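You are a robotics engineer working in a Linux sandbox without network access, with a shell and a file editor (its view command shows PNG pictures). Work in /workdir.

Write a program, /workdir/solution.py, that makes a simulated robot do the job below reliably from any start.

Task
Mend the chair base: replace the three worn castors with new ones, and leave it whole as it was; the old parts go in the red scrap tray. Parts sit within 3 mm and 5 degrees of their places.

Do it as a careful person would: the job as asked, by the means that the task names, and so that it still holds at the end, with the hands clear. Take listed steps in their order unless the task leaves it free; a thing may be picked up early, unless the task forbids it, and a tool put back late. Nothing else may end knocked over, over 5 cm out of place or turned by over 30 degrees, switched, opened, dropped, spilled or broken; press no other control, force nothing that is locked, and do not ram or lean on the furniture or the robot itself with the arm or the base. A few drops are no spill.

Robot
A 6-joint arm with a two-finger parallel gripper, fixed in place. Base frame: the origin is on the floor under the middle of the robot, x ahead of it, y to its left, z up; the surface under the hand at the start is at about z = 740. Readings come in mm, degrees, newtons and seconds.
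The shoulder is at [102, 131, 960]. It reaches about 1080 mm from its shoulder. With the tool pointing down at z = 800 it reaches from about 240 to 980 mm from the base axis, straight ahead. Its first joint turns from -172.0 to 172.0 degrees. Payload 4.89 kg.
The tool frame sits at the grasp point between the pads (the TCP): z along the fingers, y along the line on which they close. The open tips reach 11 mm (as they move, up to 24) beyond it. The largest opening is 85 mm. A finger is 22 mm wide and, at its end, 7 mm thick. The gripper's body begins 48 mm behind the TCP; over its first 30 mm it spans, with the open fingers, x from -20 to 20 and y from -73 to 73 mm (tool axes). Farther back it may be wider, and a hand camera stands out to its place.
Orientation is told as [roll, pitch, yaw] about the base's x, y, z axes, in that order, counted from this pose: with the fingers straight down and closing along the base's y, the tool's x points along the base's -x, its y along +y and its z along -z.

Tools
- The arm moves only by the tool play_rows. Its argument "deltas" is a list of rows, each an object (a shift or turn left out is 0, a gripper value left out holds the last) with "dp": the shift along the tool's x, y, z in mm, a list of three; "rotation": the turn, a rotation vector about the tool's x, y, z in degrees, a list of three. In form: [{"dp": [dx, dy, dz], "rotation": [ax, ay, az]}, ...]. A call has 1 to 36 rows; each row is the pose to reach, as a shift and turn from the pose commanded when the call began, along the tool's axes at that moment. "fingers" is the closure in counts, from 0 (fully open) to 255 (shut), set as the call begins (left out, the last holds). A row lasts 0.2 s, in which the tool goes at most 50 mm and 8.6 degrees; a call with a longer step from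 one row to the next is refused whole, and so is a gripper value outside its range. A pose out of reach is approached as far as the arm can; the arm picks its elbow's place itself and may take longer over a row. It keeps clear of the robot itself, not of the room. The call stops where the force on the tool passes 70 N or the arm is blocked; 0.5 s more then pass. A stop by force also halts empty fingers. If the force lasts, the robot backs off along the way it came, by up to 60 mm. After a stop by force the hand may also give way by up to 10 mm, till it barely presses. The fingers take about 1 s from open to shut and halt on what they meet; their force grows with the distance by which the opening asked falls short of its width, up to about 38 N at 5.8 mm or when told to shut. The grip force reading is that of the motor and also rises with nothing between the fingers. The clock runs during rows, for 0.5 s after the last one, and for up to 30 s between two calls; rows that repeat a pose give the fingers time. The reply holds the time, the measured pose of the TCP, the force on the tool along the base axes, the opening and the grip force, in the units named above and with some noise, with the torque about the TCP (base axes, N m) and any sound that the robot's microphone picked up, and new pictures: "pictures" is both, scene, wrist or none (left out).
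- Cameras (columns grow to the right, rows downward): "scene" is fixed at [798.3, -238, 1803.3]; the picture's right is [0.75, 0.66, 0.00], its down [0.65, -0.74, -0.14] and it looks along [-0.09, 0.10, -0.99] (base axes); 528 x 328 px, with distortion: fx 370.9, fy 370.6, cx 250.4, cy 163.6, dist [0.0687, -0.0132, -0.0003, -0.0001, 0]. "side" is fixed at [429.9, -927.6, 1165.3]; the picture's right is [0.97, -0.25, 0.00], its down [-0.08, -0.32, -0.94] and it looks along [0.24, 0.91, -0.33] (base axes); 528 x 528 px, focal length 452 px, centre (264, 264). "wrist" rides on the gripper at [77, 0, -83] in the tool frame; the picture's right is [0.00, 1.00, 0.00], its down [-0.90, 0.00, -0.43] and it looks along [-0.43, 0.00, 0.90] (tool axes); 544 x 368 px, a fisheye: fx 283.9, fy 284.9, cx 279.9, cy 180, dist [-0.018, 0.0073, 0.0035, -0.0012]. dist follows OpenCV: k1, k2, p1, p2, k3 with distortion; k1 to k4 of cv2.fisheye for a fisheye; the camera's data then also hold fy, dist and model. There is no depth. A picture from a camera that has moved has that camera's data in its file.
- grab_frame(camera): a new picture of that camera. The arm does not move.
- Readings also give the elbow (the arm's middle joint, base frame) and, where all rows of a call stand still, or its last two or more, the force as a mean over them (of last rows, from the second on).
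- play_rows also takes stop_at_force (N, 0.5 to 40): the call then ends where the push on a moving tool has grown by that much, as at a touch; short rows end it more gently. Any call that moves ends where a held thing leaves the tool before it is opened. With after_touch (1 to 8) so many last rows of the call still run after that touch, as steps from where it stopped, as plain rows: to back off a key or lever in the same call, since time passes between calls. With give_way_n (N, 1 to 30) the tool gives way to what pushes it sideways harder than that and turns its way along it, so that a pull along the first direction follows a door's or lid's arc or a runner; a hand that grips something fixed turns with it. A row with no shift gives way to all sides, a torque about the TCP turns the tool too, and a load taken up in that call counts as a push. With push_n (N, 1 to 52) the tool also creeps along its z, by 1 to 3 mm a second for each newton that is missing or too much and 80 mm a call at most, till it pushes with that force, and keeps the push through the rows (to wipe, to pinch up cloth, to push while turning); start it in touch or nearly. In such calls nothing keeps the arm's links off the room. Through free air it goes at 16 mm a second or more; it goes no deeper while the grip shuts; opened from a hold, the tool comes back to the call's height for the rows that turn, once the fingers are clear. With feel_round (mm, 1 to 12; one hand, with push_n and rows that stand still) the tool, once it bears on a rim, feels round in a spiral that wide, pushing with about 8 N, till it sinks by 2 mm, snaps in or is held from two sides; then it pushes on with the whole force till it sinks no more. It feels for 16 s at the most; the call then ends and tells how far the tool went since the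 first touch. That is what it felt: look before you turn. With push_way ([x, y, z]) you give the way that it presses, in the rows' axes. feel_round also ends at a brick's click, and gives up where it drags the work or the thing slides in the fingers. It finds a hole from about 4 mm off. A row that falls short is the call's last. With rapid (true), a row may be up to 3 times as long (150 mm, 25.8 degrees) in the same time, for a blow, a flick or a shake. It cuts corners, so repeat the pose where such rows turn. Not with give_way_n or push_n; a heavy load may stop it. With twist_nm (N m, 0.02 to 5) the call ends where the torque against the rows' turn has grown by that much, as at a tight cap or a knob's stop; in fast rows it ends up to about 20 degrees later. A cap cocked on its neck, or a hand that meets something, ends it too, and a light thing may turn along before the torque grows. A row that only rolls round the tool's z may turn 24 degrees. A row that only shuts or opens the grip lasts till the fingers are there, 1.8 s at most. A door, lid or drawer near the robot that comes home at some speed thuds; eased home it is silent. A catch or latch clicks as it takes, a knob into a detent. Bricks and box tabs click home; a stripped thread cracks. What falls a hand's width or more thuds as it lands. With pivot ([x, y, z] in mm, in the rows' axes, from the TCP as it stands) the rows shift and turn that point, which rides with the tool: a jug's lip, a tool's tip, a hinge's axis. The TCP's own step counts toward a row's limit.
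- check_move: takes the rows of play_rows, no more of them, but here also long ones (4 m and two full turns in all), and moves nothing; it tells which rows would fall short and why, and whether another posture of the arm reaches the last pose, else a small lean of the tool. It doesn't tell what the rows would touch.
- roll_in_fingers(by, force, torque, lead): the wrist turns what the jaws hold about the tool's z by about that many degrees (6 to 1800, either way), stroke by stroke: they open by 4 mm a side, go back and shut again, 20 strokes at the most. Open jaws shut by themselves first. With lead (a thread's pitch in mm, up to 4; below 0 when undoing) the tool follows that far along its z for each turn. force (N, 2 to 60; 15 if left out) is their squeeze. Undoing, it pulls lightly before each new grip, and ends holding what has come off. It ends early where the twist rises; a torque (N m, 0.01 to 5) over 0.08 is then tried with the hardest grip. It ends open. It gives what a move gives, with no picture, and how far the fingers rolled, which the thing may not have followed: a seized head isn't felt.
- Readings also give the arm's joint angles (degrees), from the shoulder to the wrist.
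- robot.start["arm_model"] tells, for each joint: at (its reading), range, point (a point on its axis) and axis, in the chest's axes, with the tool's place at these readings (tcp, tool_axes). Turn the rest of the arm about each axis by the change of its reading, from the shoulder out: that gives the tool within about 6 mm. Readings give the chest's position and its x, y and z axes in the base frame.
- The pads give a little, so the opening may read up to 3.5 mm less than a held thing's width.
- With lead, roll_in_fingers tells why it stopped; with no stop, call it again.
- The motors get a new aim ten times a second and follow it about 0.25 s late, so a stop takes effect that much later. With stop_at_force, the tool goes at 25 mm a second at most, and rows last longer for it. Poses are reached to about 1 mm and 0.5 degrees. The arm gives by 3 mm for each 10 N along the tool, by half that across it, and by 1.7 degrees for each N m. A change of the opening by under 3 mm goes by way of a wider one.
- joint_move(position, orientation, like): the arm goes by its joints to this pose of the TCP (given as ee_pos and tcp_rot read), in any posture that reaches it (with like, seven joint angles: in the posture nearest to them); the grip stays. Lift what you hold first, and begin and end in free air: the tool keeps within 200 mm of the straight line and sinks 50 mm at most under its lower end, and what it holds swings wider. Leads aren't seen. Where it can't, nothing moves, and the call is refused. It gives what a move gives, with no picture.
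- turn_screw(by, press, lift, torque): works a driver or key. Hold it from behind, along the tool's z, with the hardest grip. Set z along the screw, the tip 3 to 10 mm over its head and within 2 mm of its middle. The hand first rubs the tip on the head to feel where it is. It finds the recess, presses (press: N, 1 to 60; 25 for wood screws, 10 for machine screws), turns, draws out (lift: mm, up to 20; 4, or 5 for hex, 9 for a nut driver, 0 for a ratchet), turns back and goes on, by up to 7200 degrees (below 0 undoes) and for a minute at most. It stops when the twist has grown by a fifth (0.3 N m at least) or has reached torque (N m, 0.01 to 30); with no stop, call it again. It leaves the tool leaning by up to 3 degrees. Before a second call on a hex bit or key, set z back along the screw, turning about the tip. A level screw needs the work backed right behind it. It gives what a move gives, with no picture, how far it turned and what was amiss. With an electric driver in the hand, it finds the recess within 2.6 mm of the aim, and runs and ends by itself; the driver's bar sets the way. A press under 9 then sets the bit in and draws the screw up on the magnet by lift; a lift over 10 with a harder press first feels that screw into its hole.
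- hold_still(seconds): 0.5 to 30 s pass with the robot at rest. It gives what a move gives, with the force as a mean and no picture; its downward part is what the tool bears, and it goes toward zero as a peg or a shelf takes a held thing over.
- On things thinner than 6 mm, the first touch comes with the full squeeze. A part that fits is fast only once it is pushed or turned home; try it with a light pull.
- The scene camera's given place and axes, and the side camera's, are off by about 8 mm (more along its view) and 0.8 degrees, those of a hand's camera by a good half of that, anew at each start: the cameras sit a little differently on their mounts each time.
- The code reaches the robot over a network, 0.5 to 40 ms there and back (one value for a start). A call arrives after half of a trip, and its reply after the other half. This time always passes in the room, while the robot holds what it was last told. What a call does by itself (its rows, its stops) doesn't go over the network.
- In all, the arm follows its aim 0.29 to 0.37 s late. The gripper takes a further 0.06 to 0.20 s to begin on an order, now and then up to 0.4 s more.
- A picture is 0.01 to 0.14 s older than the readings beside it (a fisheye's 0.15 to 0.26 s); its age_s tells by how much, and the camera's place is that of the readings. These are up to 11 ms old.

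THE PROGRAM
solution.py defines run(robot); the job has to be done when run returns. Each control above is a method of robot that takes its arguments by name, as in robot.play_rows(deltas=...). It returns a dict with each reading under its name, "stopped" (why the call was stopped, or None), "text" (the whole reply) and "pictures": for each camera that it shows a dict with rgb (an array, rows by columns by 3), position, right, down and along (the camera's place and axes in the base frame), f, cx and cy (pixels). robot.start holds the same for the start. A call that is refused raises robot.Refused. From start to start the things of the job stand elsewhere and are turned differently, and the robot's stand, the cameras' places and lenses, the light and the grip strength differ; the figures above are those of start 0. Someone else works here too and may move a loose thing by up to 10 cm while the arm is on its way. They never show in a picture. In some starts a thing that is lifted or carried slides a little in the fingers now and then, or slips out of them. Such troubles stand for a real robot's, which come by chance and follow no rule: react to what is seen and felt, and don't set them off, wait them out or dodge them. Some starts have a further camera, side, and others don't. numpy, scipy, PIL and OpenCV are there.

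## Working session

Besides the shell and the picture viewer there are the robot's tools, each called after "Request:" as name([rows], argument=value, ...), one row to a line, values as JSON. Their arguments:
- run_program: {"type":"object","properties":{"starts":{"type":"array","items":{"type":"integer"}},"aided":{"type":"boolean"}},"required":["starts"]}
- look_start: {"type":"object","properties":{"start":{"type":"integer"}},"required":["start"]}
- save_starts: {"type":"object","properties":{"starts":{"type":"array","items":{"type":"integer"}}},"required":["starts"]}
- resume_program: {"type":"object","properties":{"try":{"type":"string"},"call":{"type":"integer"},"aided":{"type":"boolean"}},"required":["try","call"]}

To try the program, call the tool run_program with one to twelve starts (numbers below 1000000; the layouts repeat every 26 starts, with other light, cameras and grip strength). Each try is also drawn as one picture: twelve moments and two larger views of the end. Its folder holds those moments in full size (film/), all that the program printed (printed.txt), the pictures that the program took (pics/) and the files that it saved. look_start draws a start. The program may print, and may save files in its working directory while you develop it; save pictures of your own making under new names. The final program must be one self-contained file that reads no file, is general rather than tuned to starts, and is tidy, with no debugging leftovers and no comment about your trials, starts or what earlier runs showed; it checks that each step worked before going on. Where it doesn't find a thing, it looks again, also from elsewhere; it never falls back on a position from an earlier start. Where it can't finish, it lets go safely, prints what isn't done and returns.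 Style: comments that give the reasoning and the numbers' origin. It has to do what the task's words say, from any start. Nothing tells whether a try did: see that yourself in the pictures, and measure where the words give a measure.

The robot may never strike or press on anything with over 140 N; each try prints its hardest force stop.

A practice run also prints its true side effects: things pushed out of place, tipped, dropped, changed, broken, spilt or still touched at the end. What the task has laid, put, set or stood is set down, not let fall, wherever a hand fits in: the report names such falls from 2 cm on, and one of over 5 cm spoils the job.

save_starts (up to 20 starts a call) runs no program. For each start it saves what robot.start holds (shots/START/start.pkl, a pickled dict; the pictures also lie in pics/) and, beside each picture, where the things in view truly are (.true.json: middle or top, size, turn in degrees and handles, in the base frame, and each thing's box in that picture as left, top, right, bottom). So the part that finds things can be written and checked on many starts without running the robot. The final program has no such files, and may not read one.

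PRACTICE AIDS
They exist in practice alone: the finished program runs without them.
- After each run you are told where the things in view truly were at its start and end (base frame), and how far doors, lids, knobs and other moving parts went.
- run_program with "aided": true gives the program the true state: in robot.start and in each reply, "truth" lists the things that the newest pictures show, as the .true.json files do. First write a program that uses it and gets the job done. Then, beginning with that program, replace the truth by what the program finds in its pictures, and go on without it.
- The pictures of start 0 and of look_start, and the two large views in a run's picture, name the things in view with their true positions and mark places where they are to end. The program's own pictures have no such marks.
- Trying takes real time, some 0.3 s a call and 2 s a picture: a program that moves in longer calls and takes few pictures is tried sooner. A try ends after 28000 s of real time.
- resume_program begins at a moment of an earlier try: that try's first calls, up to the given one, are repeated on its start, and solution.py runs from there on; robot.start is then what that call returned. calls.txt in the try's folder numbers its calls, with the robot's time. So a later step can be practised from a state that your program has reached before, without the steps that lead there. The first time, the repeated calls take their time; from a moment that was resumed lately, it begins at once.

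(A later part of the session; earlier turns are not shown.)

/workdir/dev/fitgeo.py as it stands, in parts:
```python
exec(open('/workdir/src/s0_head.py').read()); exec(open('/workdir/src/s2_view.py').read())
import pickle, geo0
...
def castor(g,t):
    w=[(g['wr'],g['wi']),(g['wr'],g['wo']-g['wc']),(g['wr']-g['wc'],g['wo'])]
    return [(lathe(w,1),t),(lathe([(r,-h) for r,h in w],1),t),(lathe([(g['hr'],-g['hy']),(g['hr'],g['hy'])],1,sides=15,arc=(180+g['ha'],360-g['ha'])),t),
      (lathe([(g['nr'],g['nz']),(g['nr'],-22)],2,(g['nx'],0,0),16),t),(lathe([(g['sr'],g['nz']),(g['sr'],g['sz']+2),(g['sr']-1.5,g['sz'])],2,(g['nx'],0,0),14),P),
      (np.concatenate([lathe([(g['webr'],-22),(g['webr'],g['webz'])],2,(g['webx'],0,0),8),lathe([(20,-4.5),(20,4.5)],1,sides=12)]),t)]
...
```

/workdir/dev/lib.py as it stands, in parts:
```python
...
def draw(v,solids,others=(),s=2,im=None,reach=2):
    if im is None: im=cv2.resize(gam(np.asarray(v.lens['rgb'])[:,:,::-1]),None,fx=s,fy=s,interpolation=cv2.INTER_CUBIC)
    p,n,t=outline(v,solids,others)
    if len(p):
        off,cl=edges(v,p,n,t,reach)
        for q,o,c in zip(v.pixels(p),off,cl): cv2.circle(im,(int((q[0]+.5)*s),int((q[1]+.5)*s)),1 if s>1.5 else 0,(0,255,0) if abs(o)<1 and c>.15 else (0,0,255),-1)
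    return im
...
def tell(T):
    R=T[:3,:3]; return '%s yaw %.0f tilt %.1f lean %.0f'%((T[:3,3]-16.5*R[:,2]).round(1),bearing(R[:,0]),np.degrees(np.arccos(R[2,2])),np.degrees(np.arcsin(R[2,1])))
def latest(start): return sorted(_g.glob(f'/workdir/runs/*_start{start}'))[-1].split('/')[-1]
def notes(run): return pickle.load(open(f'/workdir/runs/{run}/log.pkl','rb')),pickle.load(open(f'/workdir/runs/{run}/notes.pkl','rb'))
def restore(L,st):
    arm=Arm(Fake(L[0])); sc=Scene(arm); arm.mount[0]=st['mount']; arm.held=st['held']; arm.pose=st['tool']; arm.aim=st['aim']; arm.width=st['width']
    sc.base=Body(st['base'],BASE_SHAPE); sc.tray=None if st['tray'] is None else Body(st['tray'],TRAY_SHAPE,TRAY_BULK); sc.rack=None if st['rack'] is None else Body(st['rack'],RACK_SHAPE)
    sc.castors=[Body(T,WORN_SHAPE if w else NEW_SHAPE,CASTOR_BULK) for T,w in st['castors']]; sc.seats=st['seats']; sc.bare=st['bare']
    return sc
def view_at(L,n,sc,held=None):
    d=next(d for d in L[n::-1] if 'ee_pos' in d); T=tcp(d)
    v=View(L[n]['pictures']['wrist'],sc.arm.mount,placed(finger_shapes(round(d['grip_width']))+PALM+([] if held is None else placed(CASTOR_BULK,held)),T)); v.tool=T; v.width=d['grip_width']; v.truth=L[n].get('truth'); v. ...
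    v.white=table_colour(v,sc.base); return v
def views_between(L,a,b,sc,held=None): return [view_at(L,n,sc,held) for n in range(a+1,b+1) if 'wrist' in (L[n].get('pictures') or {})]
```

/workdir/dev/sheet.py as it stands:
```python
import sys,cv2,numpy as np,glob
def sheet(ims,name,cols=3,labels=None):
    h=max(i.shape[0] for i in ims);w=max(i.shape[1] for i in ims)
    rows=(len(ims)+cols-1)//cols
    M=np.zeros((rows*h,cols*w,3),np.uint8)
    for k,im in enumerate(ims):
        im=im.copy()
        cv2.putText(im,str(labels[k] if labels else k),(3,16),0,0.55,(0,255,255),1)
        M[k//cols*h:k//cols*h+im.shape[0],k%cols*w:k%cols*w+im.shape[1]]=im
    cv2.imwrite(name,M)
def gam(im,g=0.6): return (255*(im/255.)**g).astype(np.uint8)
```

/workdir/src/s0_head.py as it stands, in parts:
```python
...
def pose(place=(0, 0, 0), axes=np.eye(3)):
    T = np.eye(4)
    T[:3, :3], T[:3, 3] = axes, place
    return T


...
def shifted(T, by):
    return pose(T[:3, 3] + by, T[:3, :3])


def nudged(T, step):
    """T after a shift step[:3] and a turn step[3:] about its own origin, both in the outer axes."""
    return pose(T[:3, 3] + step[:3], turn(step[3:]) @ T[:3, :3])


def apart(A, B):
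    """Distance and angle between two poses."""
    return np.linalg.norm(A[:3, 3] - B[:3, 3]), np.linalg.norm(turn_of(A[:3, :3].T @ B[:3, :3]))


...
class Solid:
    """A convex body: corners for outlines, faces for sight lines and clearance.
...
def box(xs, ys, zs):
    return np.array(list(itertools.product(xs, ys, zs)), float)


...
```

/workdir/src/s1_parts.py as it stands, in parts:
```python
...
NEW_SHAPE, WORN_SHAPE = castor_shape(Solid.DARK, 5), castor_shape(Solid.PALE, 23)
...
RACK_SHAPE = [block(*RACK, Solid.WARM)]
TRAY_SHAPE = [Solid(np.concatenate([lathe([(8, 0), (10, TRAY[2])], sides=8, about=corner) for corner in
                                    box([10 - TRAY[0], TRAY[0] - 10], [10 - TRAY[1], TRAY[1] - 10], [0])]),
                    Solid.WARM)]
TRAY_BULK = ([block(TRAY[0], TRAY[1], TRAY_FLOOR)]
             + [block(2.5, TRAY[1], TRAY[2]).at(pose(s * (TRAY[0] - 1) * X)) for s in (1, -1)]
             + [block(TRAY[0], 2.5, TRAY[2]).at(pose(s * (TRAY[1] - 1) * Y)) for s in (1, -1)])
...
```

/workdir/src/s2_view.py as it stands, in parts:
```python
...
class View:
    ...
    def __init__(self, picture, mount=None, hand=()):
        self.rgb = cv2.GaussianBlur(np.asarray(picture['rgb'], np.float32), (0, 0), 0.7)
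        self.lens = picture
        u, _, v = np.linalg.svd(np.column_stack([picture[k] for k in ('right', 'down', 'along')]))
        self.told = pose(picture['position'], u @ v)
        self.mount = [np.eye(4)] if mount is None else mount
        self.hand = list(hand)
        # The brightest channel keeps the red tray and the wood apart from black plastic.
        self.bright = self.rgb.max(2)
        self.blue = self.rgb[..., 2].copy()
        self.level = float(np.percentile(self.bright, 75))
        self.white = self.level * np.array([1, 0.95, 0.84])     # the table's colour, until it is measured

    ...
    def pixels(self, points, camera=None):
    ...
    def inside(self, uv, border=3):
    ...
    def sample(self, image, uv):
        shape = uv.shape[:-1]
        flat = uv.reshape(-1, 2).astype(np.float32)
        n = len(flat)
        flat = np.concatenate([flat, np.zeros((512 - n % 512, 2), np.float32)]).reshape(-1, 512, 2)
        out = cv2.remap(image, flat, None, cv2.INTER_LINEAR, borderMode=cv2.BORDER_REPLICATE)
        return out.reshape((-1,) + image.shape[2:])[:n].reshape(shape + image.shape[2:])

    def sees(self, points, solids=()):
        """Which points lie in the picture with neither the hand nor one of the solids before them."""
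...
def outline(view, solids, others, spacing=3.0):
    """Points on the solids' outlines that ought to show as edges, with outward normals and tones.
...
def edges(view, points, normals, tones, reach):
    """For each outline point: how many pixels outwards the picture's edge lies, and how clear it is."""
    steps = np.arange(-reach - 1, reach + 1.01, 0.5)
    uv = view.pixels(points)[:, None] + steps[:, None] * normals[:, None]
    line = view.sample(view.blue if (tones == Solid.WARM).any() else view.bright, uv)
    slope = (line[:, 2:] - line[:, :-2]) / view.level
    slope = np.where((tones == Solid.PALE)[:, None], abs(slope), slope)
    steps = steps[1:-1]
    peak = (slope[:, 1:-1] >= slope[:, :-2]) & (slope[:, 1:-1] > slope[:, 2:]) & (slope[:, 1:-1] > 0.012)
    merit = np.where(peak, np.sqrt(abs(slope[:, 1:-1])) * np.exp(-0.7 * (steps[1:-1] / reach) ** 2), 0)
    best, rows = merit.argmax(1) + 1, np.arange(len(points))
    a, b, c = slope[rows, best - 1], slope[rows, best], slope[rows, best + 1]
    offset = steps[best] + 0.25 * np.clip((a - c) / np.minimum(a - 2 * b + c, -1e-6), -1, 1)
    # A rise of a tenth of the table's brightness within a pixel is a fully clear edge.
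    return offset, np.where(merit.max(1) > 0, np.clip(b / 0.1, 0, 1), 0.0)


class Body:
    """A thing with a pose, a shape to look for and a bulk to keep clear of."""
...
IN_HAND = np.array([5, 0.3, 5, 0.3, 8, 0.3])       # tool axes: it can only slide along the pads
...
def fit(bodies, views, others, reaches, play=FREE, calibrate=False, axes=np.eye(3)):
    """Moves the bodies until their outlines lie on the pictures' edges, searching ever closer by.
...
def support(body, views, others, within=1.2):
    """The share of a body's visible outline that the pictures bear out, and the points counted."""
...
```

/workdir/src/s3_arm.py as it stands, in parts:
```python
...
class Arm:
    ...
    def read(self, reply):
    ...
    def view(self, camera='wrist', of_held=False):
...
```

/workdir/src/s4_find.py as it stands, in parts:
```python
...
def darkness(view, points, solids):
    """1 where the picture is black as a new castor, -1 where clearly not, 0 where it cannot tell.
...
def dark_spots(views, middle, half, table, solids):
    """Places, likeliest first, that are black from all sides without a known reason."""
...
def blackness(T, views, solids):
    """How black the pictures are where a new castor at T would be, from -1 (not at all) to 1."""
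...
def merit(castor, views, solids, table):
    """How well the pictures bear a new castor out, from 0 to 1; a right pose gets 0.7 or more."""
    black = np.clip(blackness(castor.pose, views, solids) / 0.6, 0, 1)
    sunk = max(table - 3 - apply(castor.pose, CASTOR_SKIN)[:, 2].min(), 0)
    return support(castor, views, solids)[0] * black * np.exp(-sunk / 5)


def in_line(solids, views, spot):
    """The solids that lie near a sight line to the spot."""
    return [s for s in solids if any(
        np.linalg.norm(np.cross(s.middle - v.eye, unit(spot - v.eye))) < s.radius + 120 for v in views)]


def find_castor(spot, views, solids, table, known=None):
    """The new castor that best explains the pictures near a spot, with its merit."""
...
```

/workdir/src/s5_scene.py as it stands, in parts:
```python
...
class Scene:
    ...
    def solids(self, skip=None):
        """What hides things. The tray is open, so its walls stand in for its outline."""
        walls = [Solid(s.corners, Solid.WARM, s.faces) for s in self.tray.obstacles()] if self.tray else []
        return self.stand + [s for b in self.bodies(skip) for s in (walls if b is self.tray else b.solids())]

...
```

```bash
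cd /workdir; for d in runs/012*; do echo == $d; grep -v -e "plan \[" -e "stop: guard | heard None" -e "heard pop" $d/trace.txt | cut -c1-220; done
```

```text
== runs/012_start1
[31 109s] stock: base [ 555.2 -184.9  740.2] mount [-5.2 -3.2  0.6] tray [589.4 106.5 740.2] rack [ 322.7 -384.   740.2] bare 552
[31 109s]     new [ 437.2 -301.3  762.8] yaw 152.2 tilt 42.9 lean -15.1
[31 109s]     new [ 600.6 -289.9  779.3] yaw 105.7 tilt 146.0 lean 0.2
[31 109s]     seated ['N-89.6', 'W-89.4', 'W-89.9', 'W-90.2', 'N-89.7']
[39 149s] taken worn c0.6 g0.0 w 45.8 lean 20
[43 164s] in hand: shift [-0.1 -0.8  0. ] turn [-0.2 -5.8  0.1] tip [-4.8 -0.8 -3.9] merit None [589.8 104.6 816.4] yaw 75.4 tilt 48.0 lean 0.0 | true d=[-0.2  0.6  1.4] yaw 75.0 tilt 42
[48 178s] let go [588.4 101.8 774. ] yaw 76.1 tilt 42.7 lean -0.1
[59 214s] taken worn c0.3 g0.0 w 45.9 lean 20
[64 224s] in hand: shift [ 1.7  0.6 -0.1] turn [-0.1 -0.1  0.1] tip [1.6 0.8 0. ] merit None [521.4 113.7 816.9] yaw -59.5 tilt 42.3 lean 0.0 | true d=[ 0.4 -1.3  1.9] yaw -60.0 tilt 42
[69 233s] let go [520.4 114.9 767.5] yaw -59.5 tilt 42.2 lean 0.0
[77 260s] taken worn c0.3 g0.1 w 46.1 lean 20
[82 274s] in hand: shift [ 1.6 -0.3  2.6] turn [-0.3 -8.   0.2] tip [-5.4  0.1  7.3] merit None [663.8  91.1 812.1] yaw -104.6 tilt 34.2 lean -0.1 | true d=[ 0.8 -0.9  4.1] yaw -104.0 tilt 36
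[87 285s] let go [664.5  92.  770.3] yaw -104.1 tilt 42.5 lean -0.1
[91 296s] measured 2 [ 436.7 -300.8  763.3] yaw 152.8 tilt 43.3 lean -15.7 | true d=[-0.3  0.2  1.3] yaw 153.0 tilt 43
[94 301s] confirmed [ 436.8 -300.8  763.4] yaw 152.4 tilt 43.5 lean -15.3 | true d=[-0.2  0.2  1.4] yaw 153.0 tilt 43
[97 309s] taken new c0.5 g0.1 w 46.0 lean 15
[99 318s] in hand: shift [-0.3 -0.2  0.4] turn [-0.   1.4  0.1] tip [ 0.5 -0.1 -0.9] merit None [479.4  61.4 912.3] yaw -89.7 tilt 1.6 lean -0.1 | true d=[ 0.4 -1.6  0.3] yaw -89.0 tilt 1
[104 331s]    stop: guard | heard snap at [480.4, 55.6, 884.6] F [-0.4, 0.1, 1.4] w 46.0
[106 334s] let go [480.6  60.5 862.3] yaw -89.1 tilt 0.2 lean 0.2
[110 343s] measured 2 [ 600.1 -290.4  779.5] yaw 105.3 tilt 145.7 lean -0.4 | true d=[ 0.1 -0.4  1.5] yaw 106.0 tilt 146
[113 351s] confirmed [ 600.2 -290.2  779.3] yaw 105.5 tilt 145.6 lean -0.1 | true d=[ 0.2 -0.2  1.3] yaw 106.0 tilt 146
[118 361s] taken new c4.6 g1.6 w 10.7 lean 40
[120 367s]    stop: stopped in row 15: the held thing left the tool; the commanded pose is now the measured one | heard None at [614.8, -426.1, 841.6] F [-0.6, -0.9, -0.7] w 0.0
[120 367s] set_down TROUBLE a castor slipped out of the fingers
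[197 572s] stock: base [ 555.2 -184.9  740.2] mount [-5.2 -3.2  0.6] tray [589.6 105.7 740.2] rack [ 321.4 -385.6  740.2] bare 529
[197 572s]     worn [588.4 101.8 774. ] yaw 76.1 tilt 42.7 lean -0.1
[197 572s]     worn [520.4 114.9 767.5] yaw -59.5 tilt 42.2 lean 0.0
[197 572s]     worn [664.5  92.  770.3] yaw -104.1 tilt 42.5 lean -0.1
[197 572s]     new [ 710.9 -306.4  763.2] yaw 73.8 tilt 89.9 lean -89.8
[197 572s]     seated ['N-89.6', 'N-89.7', 'N-89.4']
[201 586s] measured 2 [ 711.1 -306.6  762.9] yaw 74.5 tilt 90.2 lean -89.5 | true d=[ 1.1  0.4 -0.1] yaw 74.0 tilt 90
[204 593s] confirmed [ 710.6 -306.9  763.5] yaw 73.6 tilt 90.1 lean -89.8 | true d=[0.6 0.1 0.5] yaw 74.0 tilt 90
[209 607s] taken new c5.6 g1.2 w 56.0 lean 45
[212 614s] in hand: shift [ 0.2  0.1 -1.2] turn [-0.1 -0.9  0. ] tip [-0.1  0.1 -1.5] merit None [ 632.8 -366.6  812.6] yaw 89.9 tilt 90.1 lean -89.1 | true d=[-0.2 -1.6  1.6] yaw 90.0 tilt 90
[217 624s] let go [ 632.7 -365.2  764.2] yaw 89.9 tilt 89.7 lean -89.7
[222 635s] measured 2 [ 633.3 -364.5  763.6] yaw 90.4 tilt 90.1 lean -89.1 | true d=[ 0.3 -0.5  0.6] yaw 90.0 tilt 90
[226 647s] confirmed [ 633.4 -364.4  763.5] yaw 90.6 tilt 89.4 lean -88.6 | true d=[ 0.4 -0.4  0.5] yaw 90.0 tilt 90
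[231 657s] taken new c2.0 g0.7 w 59.2 lean 20
[233 667s] in hand: shift [-1.2  0.9  1. ] turn [0.1 0.4 0.1] tip [-1.   1.   0.6] merit None [ 483.6 -394.2  913.6] yaw -90.2 tilt 0.5 lean -0.5 | true d=[ 0.6 -0.2  0.6] yaw -91.0 tilt 1
[238 681s]    stop: guard | heard snap at [469.8, -395.2, 880.0] F [1.3, 0.3, 0.9] w 59.2
[240 684s] let go [ 482.  -394.8  862.2] yaw -90.1 tilt 0.6 lean 0.3
[240 684s] end, robot time 592.0 pictures 73
== runs/012_start2
[68 220s] stock: base [ 754.7 -235.3  740. ] mount [ 3.3 -2.6  3.8] tray [638.4  82.6 740. ] rack [ 549.7 -460.4  740. ] bare 583
[68 220s]     new [ 652.3 -332.5  762.4] yaw 57.1 tilt 41.5 lean 0.5
[68 220s]     new [ 763.6 -450.7  761.6] yaw -43.7 tilt 43.0 lean 16.8
[68 220s]     seated ['N-90.3', 'W-89.8', 'W-90.1', 'W-90.3', 'N-89.9']
[76 255s] taken worn c0.6 g0.0 w 46.0 lean 20
[81 267s] in hand: shift [ 0.2  0.3 -2.1] turn [ 0.2 -2.5 -0. ] tip [-1.8  0.2 -3.8] merit None [600.2   1.5 817.5] yaw -49.5 tilt 44.9 lean 0.0 | true d=[-0.8  0.5  9.5] yaw -50.0 tilt 40
[85 275s] let go [599.8   1.7 777.5] yaw -49.3 tilt 42.6 lean -0.3
[94 304s] taken worn c0.6 g0.0 w 45.8 lean 3
[99 312s] in hand: shift [ 1.6  0.1 -0.3] turn [ 0.  -0.7  0.1] tip [ 1.2 -0.  -0.9] merit None [591.4   6.1 816.3] yaw -49.4 tilt 42.8 lean -0.2 | true d=[-1.6  2.1 12.3] yaw -50.0 tilt 41
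[102 320s] set_down TROUBLE something is in the way of setting a castor down
[102 320s] end, robot time 261.6 pictures 39
== runs/012_start3
[21 73s] stock: base [ 654.5 -135.9  740.8] mount [-1.4  3.4 13.8] tray [601.1 167.  740.8] rack [ 450.2 -357.9  740.8] bare 621
[21 73s]     new [ 695.1 -266.3  764.9] yaw 38.0 tilt 72.5 lean -0.3
[21 73s]     new [ 419.  -199.   763.3] yaw -143.1 tilt 43.3 lean -15.3
[21 73s]     new [ 663.7 -456.8  763.6] yaw -179.9 tilt 41.1 lean 0.8
[21 73s]     seated ['N-89.7', 'W-90.0', 'W-90.1', 'W-90.4', 'N-89.9']
[29 119s] taken worn c0.6 g0.0 w 46.0 lean 20
[33 131s] in hand: shift [1.  0.5 0.7] turn [-0.2 -0.4 -0.1] tip [0.6 0.6 1. ] merit None [603.6 169.6 817.4] yaw -138.0 tilt 42.0 lean -0.1 | true d=[-0.4 -0.4  1.4] yaw -138.0 tilt 42
[38 144s] let go [603.9 170.8 767.4] yaw -138.4 tilt 42.4 lean 0.2
[47 181s] taken worn c0.3 g0.0 w 45.9 lean 20
[54 205s] in hand: shift [ 1.6 -0.6  0.2] turn [-0.4 -1.2 -0.4] tip [ 0.5 -0.5  1. ] merit None [639.4 110.6 817.4] yaw 177.0 tilt 41.0 lean -0.3 | true d=[-0.6  0.6  1.4] yaw 177.0 tilt 42
[59 217s] let go [640.1 110.3 767.8] yaw 176.7 tilt 42.2 lean 0.1
[68 242s] taken worn c0.3 g0.0 w 46.0 lean 20
[73 256s] in hand: shift [1.6 0.5 0.2] turn [ 0.2 -3.2 -0.2] tip [-1.   0.5 -1.9] merit None [545.8 221.7 817.5] yaw 41.7 tilt 45.6 lean -0.1 | true d=[-0.2 -0.3  1.5] yaw 42.0 tilt 42
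[78 268s] let go [546.2 221.4 768.8] yaw 41.5 tilt 42.3 lean 0.1
[83 280s] measured 2 [ 663.7 -456.7  762.2] yaw -179.6 tilt 41.7 lean 0.1 | true d=[-0.3 -0.7  0.2] yaw -180.0 tilt 42
[87 286s] confirmed [ 663.7 -456.4  762.6] yaw 179.0 tilt 42.3 lean 0.9 | true d=[-0.3 -0.4  0.6] yaw -180.0 tilt 42
[92 298s] taken new c0.3 g0.0 w 46.4 lean 2
[94 304s] in hand: shift [ 0.1  0.3 -0.3] turn [-0.1  1.5  0.4] tip [ 1.   0.8 -1.7] merit None [ 580.3 -346.9  913.3] yaw -90.6 tilt 1.4 lean -0.2 | true d=[-0.7 -1.9  0.3] yaw -90.0 tilt 1
[99 319s]    stop: None | heard snap at [580.7, -346.0, 879.6] F [-0.9, 1.7, 7.1] w 46.4
[101 322s] let go [ 580.5 -346.7  862.1] yaw -90.4 tilt 0.4 lean -0.0
[108 340s] measured 3 [ 419.  -198.6  762.5] yaw -142.7 tilt 43.3 lean -16.0 | true d=[-1.  -0.6  0.5] yaw -143.0 tilt 43
[112 346s] confirmed [ 419.1 -198.5  762.5] yaw -142.7 tilt 43.2 lean -16.2 | true d=[-0.9 -0.5  0.5] yaw -143.0 tilt 43
[116 355s] taken new c3.5 g1.2 w 58.8 lean 40
[119 364s] in hand: shift [3.4 0.5 0.1] turn [-0.1 -3.9  0. ] tip [ 0.1  0.6 -0.9] merit None [495.3 -37.8 812.1] yaw -91.3 tilt 42.4 lean 3.6 | true d=[-1.7  0.2  4.1] yaw -90.0 tilt 43
[124 373s] let go [497.9 -39.5 767.1] yaw -89.8 tilt 42.3 lean -0.1
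[129 381s] measured 2 [497.5 -41.4 762. ] yaw -91.8 tilt 42.1 lean 0.6 | true d=[-0.5 -0.4  0. ] yaw -91.0 tilt 42
[133 388s] confirmed [497.3 -41.7 762.1] yaw -91.4 tilt 41.5 lean 0.2 | true d=[-0.7 -0.7  0.1] yaw -91.0 tilt 42
[136 395s] taken new c0.4 g0.0 w 46.2 lean 2
[138 399s] in hand: shift [ 0.2  0.1 -0.8] turn [-0.1  2.4  0.1] tip [ 1.5  0.3 -2.9] merit None [580.6 108.7 913.5] yaw -90.0 tilt 2.5 lean -0.1 | true d=[-0.4 -1.3  0.5] yaw -89.0 tilt 1
[142 414s]    stop: None | heard snap at [580.7, 110.4, 878.9] F [-2.0, -0.9, 13.2] w 46.2
[144 417s] let go [580.3 109.7 862.1] yaw -89.9 tilt 0.2 lean -0.2
[149 428s] measured 2 [ 695.  -266.2  764.9] yaw 36.9 tilt 71.9 lean 0.0 | true d=[-1.  -1.2  0.9] yaw 37.0 tilt 71
[153 436s] confirmed [ 695.2 -265.7  765.2] yaw 37.6 tilt 71.4 lean -0.2 | true d=[-0.8 -0.7  1.2] yaw 37.0 tilt 71
[158 447s] taken new c3.6 g1.2 w 54.6 lean 30
[160 451s] in hand: shift [1.3 0.5 0.3] turn [ 0.4  1.5 -0.8] tip [2.1 0.5 0.6] merit None [ 728.3 -306.8  814.6] yaw 26.4 tilt 71.1 lean 1.5 | true d=[0.3 0.2 1.6] yaw 31.0 tilt 70
[165 463s] let go [ 728.3 -308.6  765.9] yaw 30.9 tilt 71.0 lean -0.2
[169 471s] measured 2 [ 728.4 -308.6  764.5] yaw 33.7 tilt 71.0 lean -0.4 | true d=[ 0.4 -0.6  0.5] yaw 33.0 tilt 71
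[172 478s] confirmed [ 728.3 -308.9  764.5] yaw 32.2 tilt 71.0 lean 0.1 | true d=[ 0.3 -0.9  0.5] yaw 33.0 tilt 71
[177 490s] taken new c0.9 g0.1 w 46.0 lean 11
[180 504s] in hand: shift [ 0.3  1.3 -0.5] turn [0.2 1.3 0.2] tip [ 0.6  1.5 -1.8] merit None [ 413.  -120.   913.5] yaw -90.5 tilt 1.5 lean -0.1 | true d=[-1.  -1.   0.5] yaw -90.0 tilt 0
[185 520s]    stop: guard | heard snap at [415.0, -123.9, 882.5] F [-0.1, 0.9, 1.3] w 46.0
[187 524s] let go [ 414.4 -117.9  862.2] yaw -90.4 tilt 0.3 lean -0.2
[187 524s] end, robot time 459.6 pictures 38
== runs/012_start4
[29 92s] stock: base [ 655.1 -234.   740.3] mount [ 5.   1.7 -8.5] tray [610.1 103.1 740.3] rack [ 448.9 -457.1  740.3] bare 504
[29 92s]     new [ 544.9 -352.5  762.9] yaw 9.9 tilt 42.6 lean -15.8
[29 92s]     new [ 644.4 -464.1  762.3] yaw -30.3 tilt 42.9 lean 16.0
[29 92s]     new [ 563.5 -556.3  761.6] yaw -15.2 tilt 42.4 lean 0.5
[29 92s]     seated ['N-90.2', 'W-90.3', 'W-90.1', 'W-89.9', 'N-89.8']
[37 132s] taken worn c0.6 g0.0 w 46.1 lean 20
[41 142s] in hand: shift [0.1 0.1 0.4] turn [0.  0.6 0. ] tip [0.6 0.1 0. ] merit None [611.3 106.  816.7] yaw -98.5 tilt 43.0 lean 0.3 | true d=[0.3 1.  0.7] yaw -98.0 tilt 42
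[46 156s] let go [611.8 106.9 766.4] yaw -98.3 tilt 42.5 lean 0.2
[55 191s] taken worn c0.3 g0.0 w 45.9 lean 20
[60 209s] in hand: shift [-0.8 -0.1 -0.8] turn [-0.1 -4.8  0.2] tip [-4.7 -0.1 -4. ] merit None [685.9  87.6 818.3] yaw 81.6 tilt 47.2 lean 0.2 | true d=[-0.1  0.6  2.3] yaw 82.0 tilt 42
[65 219s] let go [687.   87.3 770.5] yaw 81.7 tilt 42.5 lean -0.0
[74 243s] taken worn c0.3 g0.0 w 45.9 lean 20
[79 259s] in hand: shift [-5.9 -0.5  6.8] turn [-0.1  8.2 -0.1] tip [ 1.4 -0.3 11.5] merit None [535.8 115.1 809.9] yaw 81.9 tilt 34.2 lean 0.0 | true d=[ 0.8  4.1 -0.1] yaw 82.0 tilt 36
[84 270s] let go [535.8 108.3 767.2] yaw 81.9 tilt 42.3 lean -0.0
[89 281s] measured 2 [ 563.2 -556.1  762.3] yaw -14.7 tilt 41.9 lean -0.1 | true d=[0.2 0.9 0.3] yaw -15.0 tilt 42
[94 293s] confirmed [ 563.3 -556.2  762.3] yaw -15.0 tilt 42.4 lean 0.1 | true d=[0.3 0.8 0.3] yaw -15.0 tilt 42
[99 304s] taken new c0.3 g0.0 w 46.1 lean 12
[102 317s] in hand: shift [-0.2  0.6 -0.5] turn [0.2 0.8 0. ] tip [ 0.4  0.5 -1.2] merit None [ 580.9 -445.1  913.7] yaw -90.1 tilt 0.8 lean 0.0 | true d=[-0.1 -0.1  0.7] yaw -90.0 tilt 1
[107 331s]    stop: None | heard snap at [580.9, -445.2, 880.0] F [0.0, 1.7, 11.2] w 46.1
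[109 336s] let go [ 580.8 -445.4  862.7] yaw -90.0 tilt 0.2 lean 0.0
[114 347s] measured 2 [ 544.6 -352.4  762.8] yaw 9.4 tilt 42.2 lean -15.5 | true d=[-0.4  0.6  0.8] yaw 10.0 tilt 43
[118 356s] confirmed [ 544.7 -352.4  762.9] yaw 9.2 tilt 42.7 lean -15.4 | true d=[-0.3  0.6  0.9] yaw 10.0 tilt 43
[123 366s] taken new c0.5 g0.1 w 45.7 lean 15
[127 383s] in hand: shift [-0.7  0.7  2.5] turn [ 0.  -0.8  0.1] tip [-1.1  0.8  3.2] merit None [ 415.8 -215.   911.3] yaw -90.5 tilt 0.9 lean -0.2 | true d=[-0.2  0.   1.3] yaw -91.0 tilt 2
[132 397s]    stop: guard | heard snap at [415.0, -224.2, 885.9] F [1.5, 0.8, 1.7] w 45.7
[134 400s] let go [ 415.  -217.4  862.8] yaw -90.2 tilt 0.4 lean 0.2
[139 413s] measured 2 [ 644.5 -464.1  763.4] yaw -30.0 tilt 43.2 lean 15.7 | true d=[0.5 0.9 1.4] yaw -30.0 tilt 43
[142 422s] confirmed [ 644.6 -464.2  763.4] yaw -30.0 tilt 43.2 lean 15.7 | true d=[0.6 0.8 1.4] yaw -30.0 tilt 43
[146 432s] taken new c3.4 g0.7 w 46.1 lean 25
[146 433s] insert TROUBLE there is no free way
[146 433s] end, robot time 388.7 pictures 31
```

```bash
cd /workdir/dev && cat > q1.py <<'E'
from lib import *
ims=[];lab=[]
for start,true in ((1,(387,-567,768)),(2,(752,-522,783))):
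    L,N=notes(latest(start)); st=[s for s in N if s['name']=='find_loose'][0]; sc=restore(L,st); sc.tray=Body(st['after']['tray'],TRAY_SHAPE,TRAY_BULK); sc.rack=Body(st['after']['rack'],RACK_SHAPE)
    V=views_between(L,0,st['call'],sc); true=np.array(true,float)
    spots=dark_spots(V,sc.base.place,560,sc.table,sc.solids()); print(start,len(V),np.array(spots).round())
    W=views_between(L,0,st['after']['call'],sc)
    for v in W:
        uv=v.pixels(true)
        if v.inside(uv):
            im=cv2.getRectSubPix(gam(np.asarray(v.lens['rgb'])[:,:,::-1].copy()),(90,90),tuple(map(float,uv))); ims.append(cv2.resize(im,None,fx=2.4,fy=2.4,interpolation=cv2.INTER_CUBIC)); 
            d,k=darkness(v,true+box(*[(-8,0,8)]*3),sc.solids()); lab.append('%d/%d d%.1f k%.1f'%(start,v.call,d.mean(),k.mean()))
sheet(ims,'a.png',7,lab)
E
python q1.py
```

```text
1 9 [[ 445. -301.  768.]
 [ 595. -271.  768.]
 [ 397. -565.  768.]]
2 9 [[ 651. -333.  768.]
 [ 759. -453.  768.]
 [ 759. -507.  768.]
 [ 243. -123.  768.]
 [ 195. -729.  768.]
 [ 225. -699.  768.]
 [ 195. -669.  768.]
 [ 237. -657.  768.]
 [ 195. -627.  768.]
 [ 237. -615.  768.]]
```

View /workdir/dev/a.png

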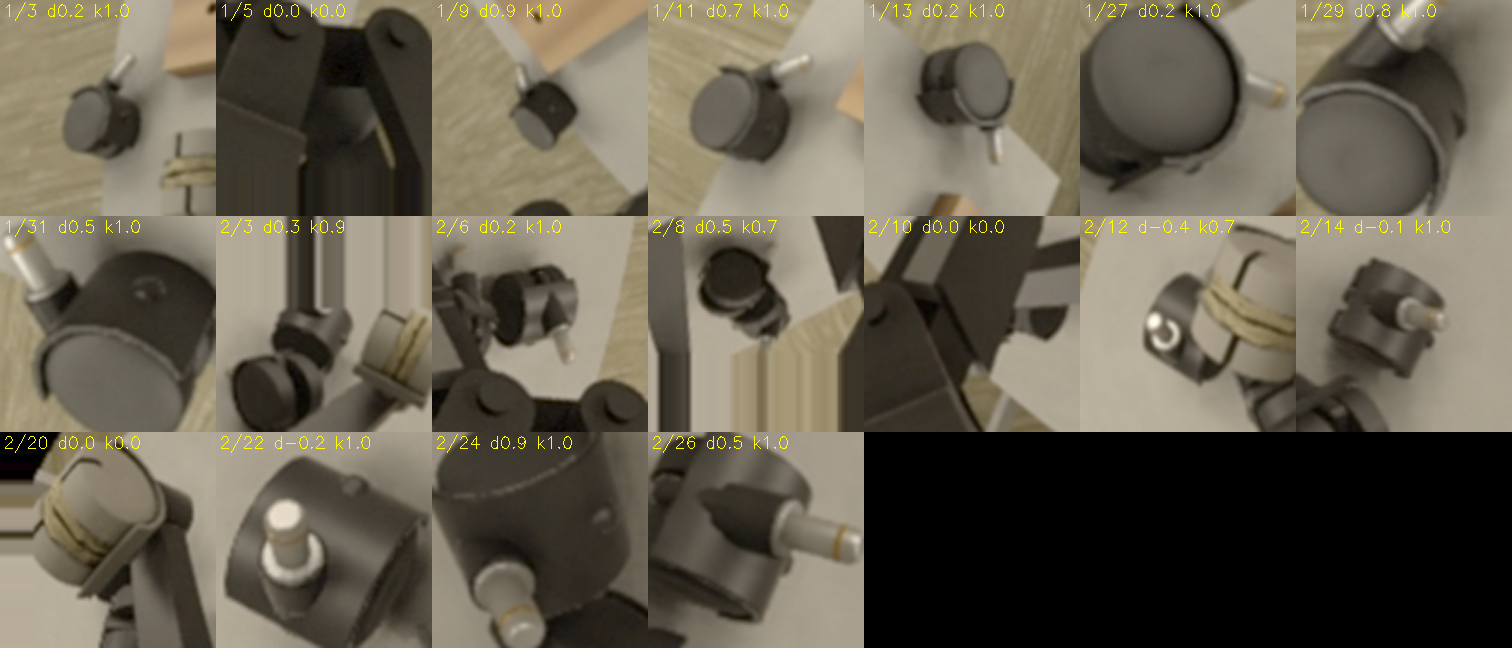

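```bash
cd /workdir/dev && cat > q2.py <<'E'
from lib import *
def true_loose(L):
    return np.array(list({tuple(t['centre']) for d in L for t in (d.get('truth') or []) if t['name']=='castor' and 'centre' in t and t['centre'][2]<840}))
for start in map(int,sys.argv[1:]):
    L,N=notes(latest(start)); st=[s for s in N if s['name']=='find_loose'][0]; sc=restore(L,st); sc.tray=Body(st['after']['tray'],TRAY_SHAPE,TRAY_BULK); sc.rack=Body(st['after']['rack'],RACK_SHAPE)
    V=views_between(L,0,st['call'],sc); TL=true_loose(L[:st['after']['call']])
    W=views_between(L,st['call'],st['after']['call'],sc)
    for spot in dark_spots(V,sc.base.place,560,sc.table,sc.solids()):
        seeing=[v for v in V if v.sees(spot[None], sc.base.solids())[0]]
        close=[v for v in W if np.linalg.norm(np.cross(spot-v.eye,v.pose[:3,2]))<50 and np.linalg.norm(spot-v.eye)<330][:3]
        for name,U in (('ov',seeing),('close',close)):
            if not U: continue
            m,c=find_castor(spot,U,sc.solids(),sc.table); d=np.linalg.norm(TL-(c.place-17*c.pose[:3,2]),axis=1).min()
            print(start,name,len(U),spot.round(),'m %.2f s %.2f b %.2f err %.0f'%(m,support(c,U,sc.solids())[0],blackness(c.pose,U,sc.solids()),d),tell(c.pose),flush=True)
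            if name=='ov': best=(d,c)
            else: best=min(best,(d,c),key=lambda x:x[0])
        if best[0]<4: sc.castors.append(best[1])
E
export OMP_NUM_THREADS=1 OPENBLAS_NUM_THREADS=1; python q2.py 1 3 4 > l0 & python q2.py 2 0 > l1; wait; cat l0 l1
```

```text
1 ov 8 [ 445. -301.  768.] m 0.79 s 0.79 b 0.67 err 1 [ 437.4 -301.5  763.2] yaw 152 tilt 42.9 lean -15
1 ov 5 [ 595. -271.  768.] m 0.62 s 0.78 b 0.48 err 1 [ 600.2 -289.5  778.8] yaw 105 tilt 146.5 lean -0
1 close 3 [ 595. -271.  768.] m 0.60 s 0.74 b 0.49 err 1 [ 600.5 -289.7  778.9] yaw 106 tilt 146.0 lean 0
1 ov 4 [ 397. -565.  768.] m 0.20 s 0.77 b 0.15 err 1 [ 387.4 -568.3  763. ] yaw 42 tilt 90.5 lean 89
1 close 3 [ 397. -565.  768.] m 0.29 s 0.84 b 0.21 err 1 [ 387.3 -567.4  763.5] yaw -137 tilt 89.8 lean -90
3 ov 6 [ 688. -270.  769.] m 0.78 s 0.78 b 0.69 err 2 [ 694.8 -266.6  765.1] yaw 38 tilt 72.5 lean -0
3 ov 6 [ 430. -198.  769.] m 0.74 s 0.76 b 0.58 err 2 [ 419.3 -199.   763.7] yaw -143 tilt 43.3 lean -15
3 ov 5 [ 670. -456.  769.] m 0.80 s 0.88 b 0.54 err 2 [ 664.1 -456.8  764. ] yaw -180 tilt 41.1 lean 1
4 ov 8 [ 545. -344.  768.] m 0.69 s 0.69 b 0.77 err 1 [ 544.5 -352.2  763.4] yaw 9 tilt 42.4 lean -16
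4 close 3 [ 545. -344.  768.] m 0.78 s 0.78 b 0.84 err 1 [ 544.5 -352.4  763.2] yaw 10 tilt 42.6 lean -16
4 ov 4 [ 641. -464.  768.] m 0.93 s 0.93 b 0.68 err 1 [ 644.1 -464.1  762.7] yaw -30 tilt 42.9 lean 16
4 ov 4 [ 557. -554.  768.] m 0.78 s 0.93 b 0.50 err 1 [ 563.1 -556.2  762. ] yaw -15 tilt 42.4 lean 0
2 ov 8 [ 651. -333.  768.] m 0.79 s 0.79 b 0.65 err 1 [ 652.1 -332.7  762.7] yaw 57 tilt 41.5 lean 1
2 ov 4 [ 759. -453.  768.] m 0.79 s 0.79 b 0.73 err 1 [ 763.3 -450.7  762. ] yaw -44 tilt 43.0 lean 17
2 close 3 [ 759. -453.  768.] m 0.81 s 0.81 b 0.69 err 1 [ 763.4 -450.4  763. ] yaw -43 tilt 43.5 lean 16
2 ov 6 [ 759. -507.  768.] m 0.22 s 0.87 b 0.15 err 2 [ 751.8 -522.8  778.8] yaw 2 tilt 147.1 lean 0
2 close 3 [ 759. -507.  768.] m 0.49 s 0.79 b 0.37 err 1 [ 751.8 -522.7  778.5] yaw 3 tilt 146.2 lean -0
2 ov 4 [ 243. -123.  768.] m 0.15 s 0.20 b 0.45 err 469 [ 237.8 -114.6  760.6] yaw 46 tilt 89.8 lean 90
2 close 3 [ 243. -123.  768.] m 0.00 s 0.30 b -0.76 err 494 [ 211.2 -116.6  811.1] yaw -24 tilt 26.8 lean -5
2 ov 1 [ 195. -729.  768.] m 0.42 s 0.42 b 0.98 err 586 [ 198.8 -715.6  780.2] yaw 167 tilt 174.9 lean 3
2 ov 1 [ 225. -699.  768.] m 0.50 s 0.50 b 0.86 err 521 [ 255.5 -679.5  778. ] yaw -164 tilt 143.3 lean 3
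2 close 3 [ 225. -699.  768.] m 0.16 s 0.27 b 0.35 err 562 [ 234.8 -740.7  800.3] yaw 25 tilt 99.9 lean -33
2 ov 1 [ 195. -669.  768.] m 0.48 s 0.48 b 0.99 err 543 [ 231.8 -679.   788.6] yaw -178 tilt 114.5 lean -3
2 close 3 [ 195. -669.  768.] m 0.00 s 0.54 b -1.00 err 553 [ 197.1 -644.7  769. ] yaw -144 tilt 74.6 lean -61
2 ov 1 [ 237. -657.  768.] m 0.49 s 0.49 b 0.86 err 518 [ 257.4 -678.3  779. ] yaw -171 tilt 143.1 lean 5
2 close 3 [ 237. -657.  768.] m 0.00 s 0.52 b -1.00 err 536 [ 224.6 -651.4  793.8] yaw -178 tilt 121.8 lean -1
2 ov 1 [ 195. -627.  768.] m 0.42 s 0.42 b 1.00 err 522 [ 231.8 -639.5  789.4] yaw -172 tilt 114.1 lean -3
2 close 3 [ 195. -627.  768.] m 0.00 s 0.38 b -1.00 err 562 [ 171.5 -622.4  765.3] yaw -175 tilt 153.3 lean -4
2 ov 1 [ 237. -615.  768.] m 0.45 s 0.45 b 1.00 err 508 [ 245.3 -634.4  792.9] yaw 5 tilt 108.9 lean -3
2 close 3 [ 237. -615.  768.] m 0.00 s 0.25 b -0.57 err 548 [ 199.3 -638.2  788.6] yaw 51 tilt 43.8 lean 30
0 ov 6 [ 921. -110.  768.] m 0.87 s 0.87 b 0.80 err 2 [ 927.5 -109.8  762.1] yaw -10 tilt 39.8 lean 0
0 ov 5 [ 849. -302.  768.] m 0.90 s 0.90 b 0.67 err 1 [ 842.9 -303.   762. ] yaw -170 tilt 41.9 lean -0
0 ov 5 [243. -56. 768.] m 0.24 s 0.26 b 0.56 err 592 [235. -72. 765.] yaw 162 tilt 89.1 lean 89
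0 close 3 [243. -56. 768.] m 0.00 s 0.23 b -0.06 err 609 [217.  -69.2 805.1] yaw -113 tilt 14.1 lean 8
0 ov 2 [ 687. -446.  768.] m 0.81 s 0.85 b 0.57 err 1 [ 689.9 -449.5  761.5] yaw 19 tilt 42.8 lean 1
0 close 3 [ 687. -446.  768.] m 0.86 s 0.86 b 0.62 err 1 [ 690.  -449.1  762.8] yaw 19 tilt 42.1 lean 0
0 ov 1 [ 195. -554.  768.] m 0.53 s 0.53 b 0.99 err 481 [ 220.1 -547.1  783.4] yaw -78 tilt 134.3 lean 42
0 ov 1 [ 237. -536.  768.] m 0.49 s 0.49 b 0.99 err 455 [ 241.9 -517.1  790.4] yaw -176 tilt 114.5 lean -10
0 ov 1 [ 195. -512.  768.] m 0.50 s 0.50 b 0.99 err 486 [ 216.6 -549.8  783.5] yaw 1 tilt 112.1 lean -68
0 ov 1 [ 237. -494.  768.] m 0.57 s 0.57 b 0.99 err 445 [ 251.5 -512.8  793.2] yaw 3 tilt 113.2 lean 1
0 ov 1 [ 195. -470.  768.] m 0.54 s 0.54 b 1.00 err 455 [ 238.  -489.2  786.9] yaw 10 tilt 108.3 lean -4
0 ov 1 [ 195. -428.  768.] m 0.43 s 0.43 b 0.97 err 527 [ 168.1 -387.5  774.8] yaw 67 tilt 116.0 lean 8
```

```bash
cd /workdir && python - <<'E'
p='src/s2_view.py'; s=open(p).read()
s=s.replace("""        # The brightest channel keeps the red tray and the wood apart from black plastic.
        self.bright = self.rgb.max(2)
        self.blue = self.rgb[..., 2].copy()
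""","""        # The brightest channel keeps the tray and the wood apart from black, the blue one from grey.
        self.bright = self.rgb.max(2)
        self.channels = np.dstack([self.bright, self.rgb[..., 2]])
""")
s=s.replace("""    line = view.sample(view.blue if (tones == Solid.WARM).any() else view.bright, uv)
""","""    line = view.sample(view.channels, uv)
    line = np.where((tones == Solid.DARK)[:, None], line[..., 0], line[..., 1])
""")
open(p,'w').write(s)
p='src/s4_find.py'; s=open(p).read()
s=s.replace("black = np.clip(blackness(castor.pose, views, solids) / 0.6, 0, 1)","black = np.clip(0.7 + 1.5 * blackness(castor.pose, views, solids), 0, 1)")
s+='''

def find_held(castor, view, tool, others):
    """Moves a held castor to where the picture shows it, and tells how well that bears it out.

    Between the pads it can only slide and swivel. All such moves are scored by how steeply the
    picture changes across the outline, and the best few are fitted; small moves are preferred.
    """
    was, axes = castor.pose, tool[:3, :3]
    slides = box(np.arange(-16, 16.1, 1), [0], np.arange(-16, 16.1, 1.6)) @ axes.T
    soft = cv2.GaussianBlur(view.channels, (0, 0), 1.0) / view.level
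    slopes = np.dstack(np.gradient(soft, axis=(1, 0)))
    tries = []
    for swivel in range(-28, 29, 4):
        castor.pose = nudged(was, np.r_[0, 0, 0, swivel * axes[:, 1]])
        p, normal, tone = outline(view, castor.solids(), others, 5.0)
        if len(p) > 20:
            slope = view.sample(slopes, view.pixels(p + slides[:, None]))
            across = slope[..., :2] * normal[:, :1] + slope[..., 2:] * normal[:, 1:]
            across = np.where(tone == Solid.DARK, across[..., 0], abs(across[..., 1]))
            score = np.tanh(across / 0.04).mean(1)
            tries.append((score.max(), shifted(castor.pose, slides[score.argmax()])))
    found = []
    for T in [was] + [T for _, T in sorted(tries, key=lambda pair: -pair[0])[:4]]:
        castor.pose = T
        fit([castor], [view], others, (3, 2, 2), IN_HAND, axes=axes)
        found.append((support(castor, [view], others)[0] - np.dot(apart(castor.pose, was), (0.004, 0.004)), castor.pose))
    share, castor.pose = max(found, key=lambda pair: pair[0])
    return share
'''
open(p,'w').write(s)
E
cd dev; cat > q3.py <<'E'
from lib import *
ims=[];lab=[]
def err(T,truth):
    c=T[:3,3]-17*T[:3,2]; t=min([t for t in truth if 'castor' in t['name'] and 'rack' not in t['name'] and 'centre' in t],key=lambda t:np.linalg.norm(t['centre']-c))
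    return c-t['centre'],np.degrees(np.arccos(min(T[2,2],1)))-t['tilt'],t['name']
for run in sys.argv[1:]:
    L,N=notes(run)
    for st in N:
        if st['name']!='measure_held': continue
        sc=restore(L,st); v=view_at(L,st['call']+1,sc); was=st['tool']@st['held']
        e0=err(was,v.truth); c=Body(was,WORN_SHAPE if 'worn' in e0[2] else NEW_SHAPE); t0=time.time()
        others=in_line(sc.solids(),[v],c.place); s0=support(c,[v],others)
        m=find_held(c,v,st['tool'],others); e1=err(c.pose,v.truth)
        print(len(ims),run,st['call'],e0[2][:4],'prior',e0[0].round(1),'%.1f'%e0[1],'s %.2f'%s0[0],'fit',e1[0].round(1),'%.1f'%e1[1],'m %.2f'%m,s0[1],'%.1fs'%(time.time()-t0))
        ims.append(draw(v,c.solids(),others,s=1.2)[100:,150:520])
sheet(ims,'a.png',6)
E
python q3.py 011_start0 012_start{1,2,3,4}
```

```text
0 011_start0 42 worn prior [0.9 0.8 0.6] 0.4 s 0.43 fit [ 2.3  3.  -0.1] -16.2 m 0.53 232 0.5s
1 011_start0 59 worn prior [ 0.6 -0.6  0.1] 0.2 s 0.50 fit [-0.1  0.3  0.7] 0.2 m 0.77 291 0.5s
2 011_start0 75 worn prior [-0.5  0.2 -0.1] 0.2 s 0.67 fit [-0.1  0.   1.4] 1.1 m 0.75 258 0.4s
3 011_start0 96 cast prior [-0.5  0.1 -0.2] -0.6 s 0.38 fit [-0.2 -0.4  0.5] 1.2 m 0.74 143 0.4s
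4 011_start0 103 cast prior [-1.  -0.7  1. ] -1.6 s 0.68 fit [-1.  -0.8  0.7] -1.6 m 0.76 142 0.4s
5 011_start0 110 cast prior [ 0.  -0.5  0.5] -1.6 s 0.66 fit [-0.2 -0.5  0.9] -1.7 m 0.77 145 0.4s
6 011_start0 133 cast prior [-0.6 -0.8  0.6] -0.3 s 0.41 fit [ 0.1 -0.5  0.8] -0.3 m 0.78 203 0.3s
7 012_start1 42 worn prior [-1.3 -0.5  0.2] 0.2 s 0.49 fit [-0.5 -0.7  0.4] 0.4 m 0.70 229 0.4s
8 012_start1 63 worn prior [0.2 0.4 1.3] 0.4 s 0.35 fit [ 0.6 -1.4  2.4] 1.3 m 0.65 265 0.4s
9 012_start1 81 worn prior [ 0.7 -0.3  7.4] 6.2 s 0.37 fit [ 0.3 -1.2  2.1] -0.8 m 0.60 265 0.4s
10 012_start1 98 cast prior [ 0.3 -1.7  0.4] -0.8 s 0.73 fit [ 0.4 -1.7  0.3] 0.7 m 0.79 194 0.4s
11 012_start1 211 cast prior [ 0.2 -0.7  0.9] -0.0 s 0.69 fit [-0.2 -1.6  1.6] 0.1 m 0.84 93 0.4s
12 012_start1 232 cast prior [-0.6 -1.1 -0.1] -0.8 s 0.32 fit [ 0.4 -0.2  0.5] -0.4 m 0.65 167 0.3s
13 012_start2 80 worn prior [-0.7 -0.1  7.1] 2.4 s 0.25 fit [-4.5  4.2 14.2] 12.0 m 0.41 266 0.5s
14 012_start2 98 worn prior [-0.7  0.9 11.9] 1.2 s 0.34 fit [-0.6  0.3  1. ] -0.1 m 0.71 323 0.5s
15 012_start3 32 worn prior [ 0.8 -0.1  1.8] 0.4 s 0.35 fit [-0.6 -0.6  1.7] 1.1 m 0.68 339 0.6s
16 012_start3 53 worn prior [0.7 1.  1.2] 0.2 s 0.35 fit [-0.9  0.5  1.9] 0.3 m 0.64 335 0.6s
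17 012_start3 72 worn prior [ 0.6 -0.2  1.7] 0.4 s 0.27 fit [-0.7 -0.8  1.1] 0.7 m 0.63 310 0.5s
18 012_start3 93 cast prior [-0.2 -1.1  0.1] -0.8 s 0.45 fit [-0.7 -1.9  0.2] 0.4 m 0.67 167 0.4s
19 012_start3 118 cast prior [ 0.5 -0.7  3.6] -0.7 s 0.08 fit [-0.9 -0.4  2. ] -0.8 m 0.74 113 0.3s
20 012_start3 137 cast prior [-0.2 -0.  -0. ] -0.9 s 0.55 fit [-0.4 -1.4  0.5] 1.6 m 0.74 237 0.4s
21 012_start3 159 cast prior [ 0.6 -1.5  1.2] 1.0 s 0.30 fit [0.3 0.2 1.6] 1.0 m 0.74 234 0.4s
22 012_start3 179 cast prior [ 0.3 -0.   0.5] 0.1 s 0.29 fit [-1.  -0.9  0.5] 1.4 m 0.78 220 0.4s
23 012_start4 40 worn prior [0.5 1.4 0.9] 0.4 s 0.62 fit [0.2 0.6 1.4] 1.4 m 0.74 265 0.4s
24 012_start4 59 worn prior [-0.4 -0.8  0.3] 0.4 s 0.44 fit [-0.1 -0.   1.4] 0.6 m 0.76 214 0.4s
25 012_start4 78 worn prior [-0.5 -1.9  5.4] 6.4 s 0.48 fit [ 0.  -0.1  1.2] 1.6 m 0.74 248 0.4s
26 012_start4 101 cast prior [0.4 0.3 0.1] -0.9 s 0.59 fit [-0.1 -0.2  0.7] -0.3 m 0.79 119 0.4s
27 012_start4 126 cast prior [ 0.5 -2.3  2.8] -1.8 s 0.37 fit [-0.2  0.   1.3] -1.1 m 0.76 180 0.3s
```

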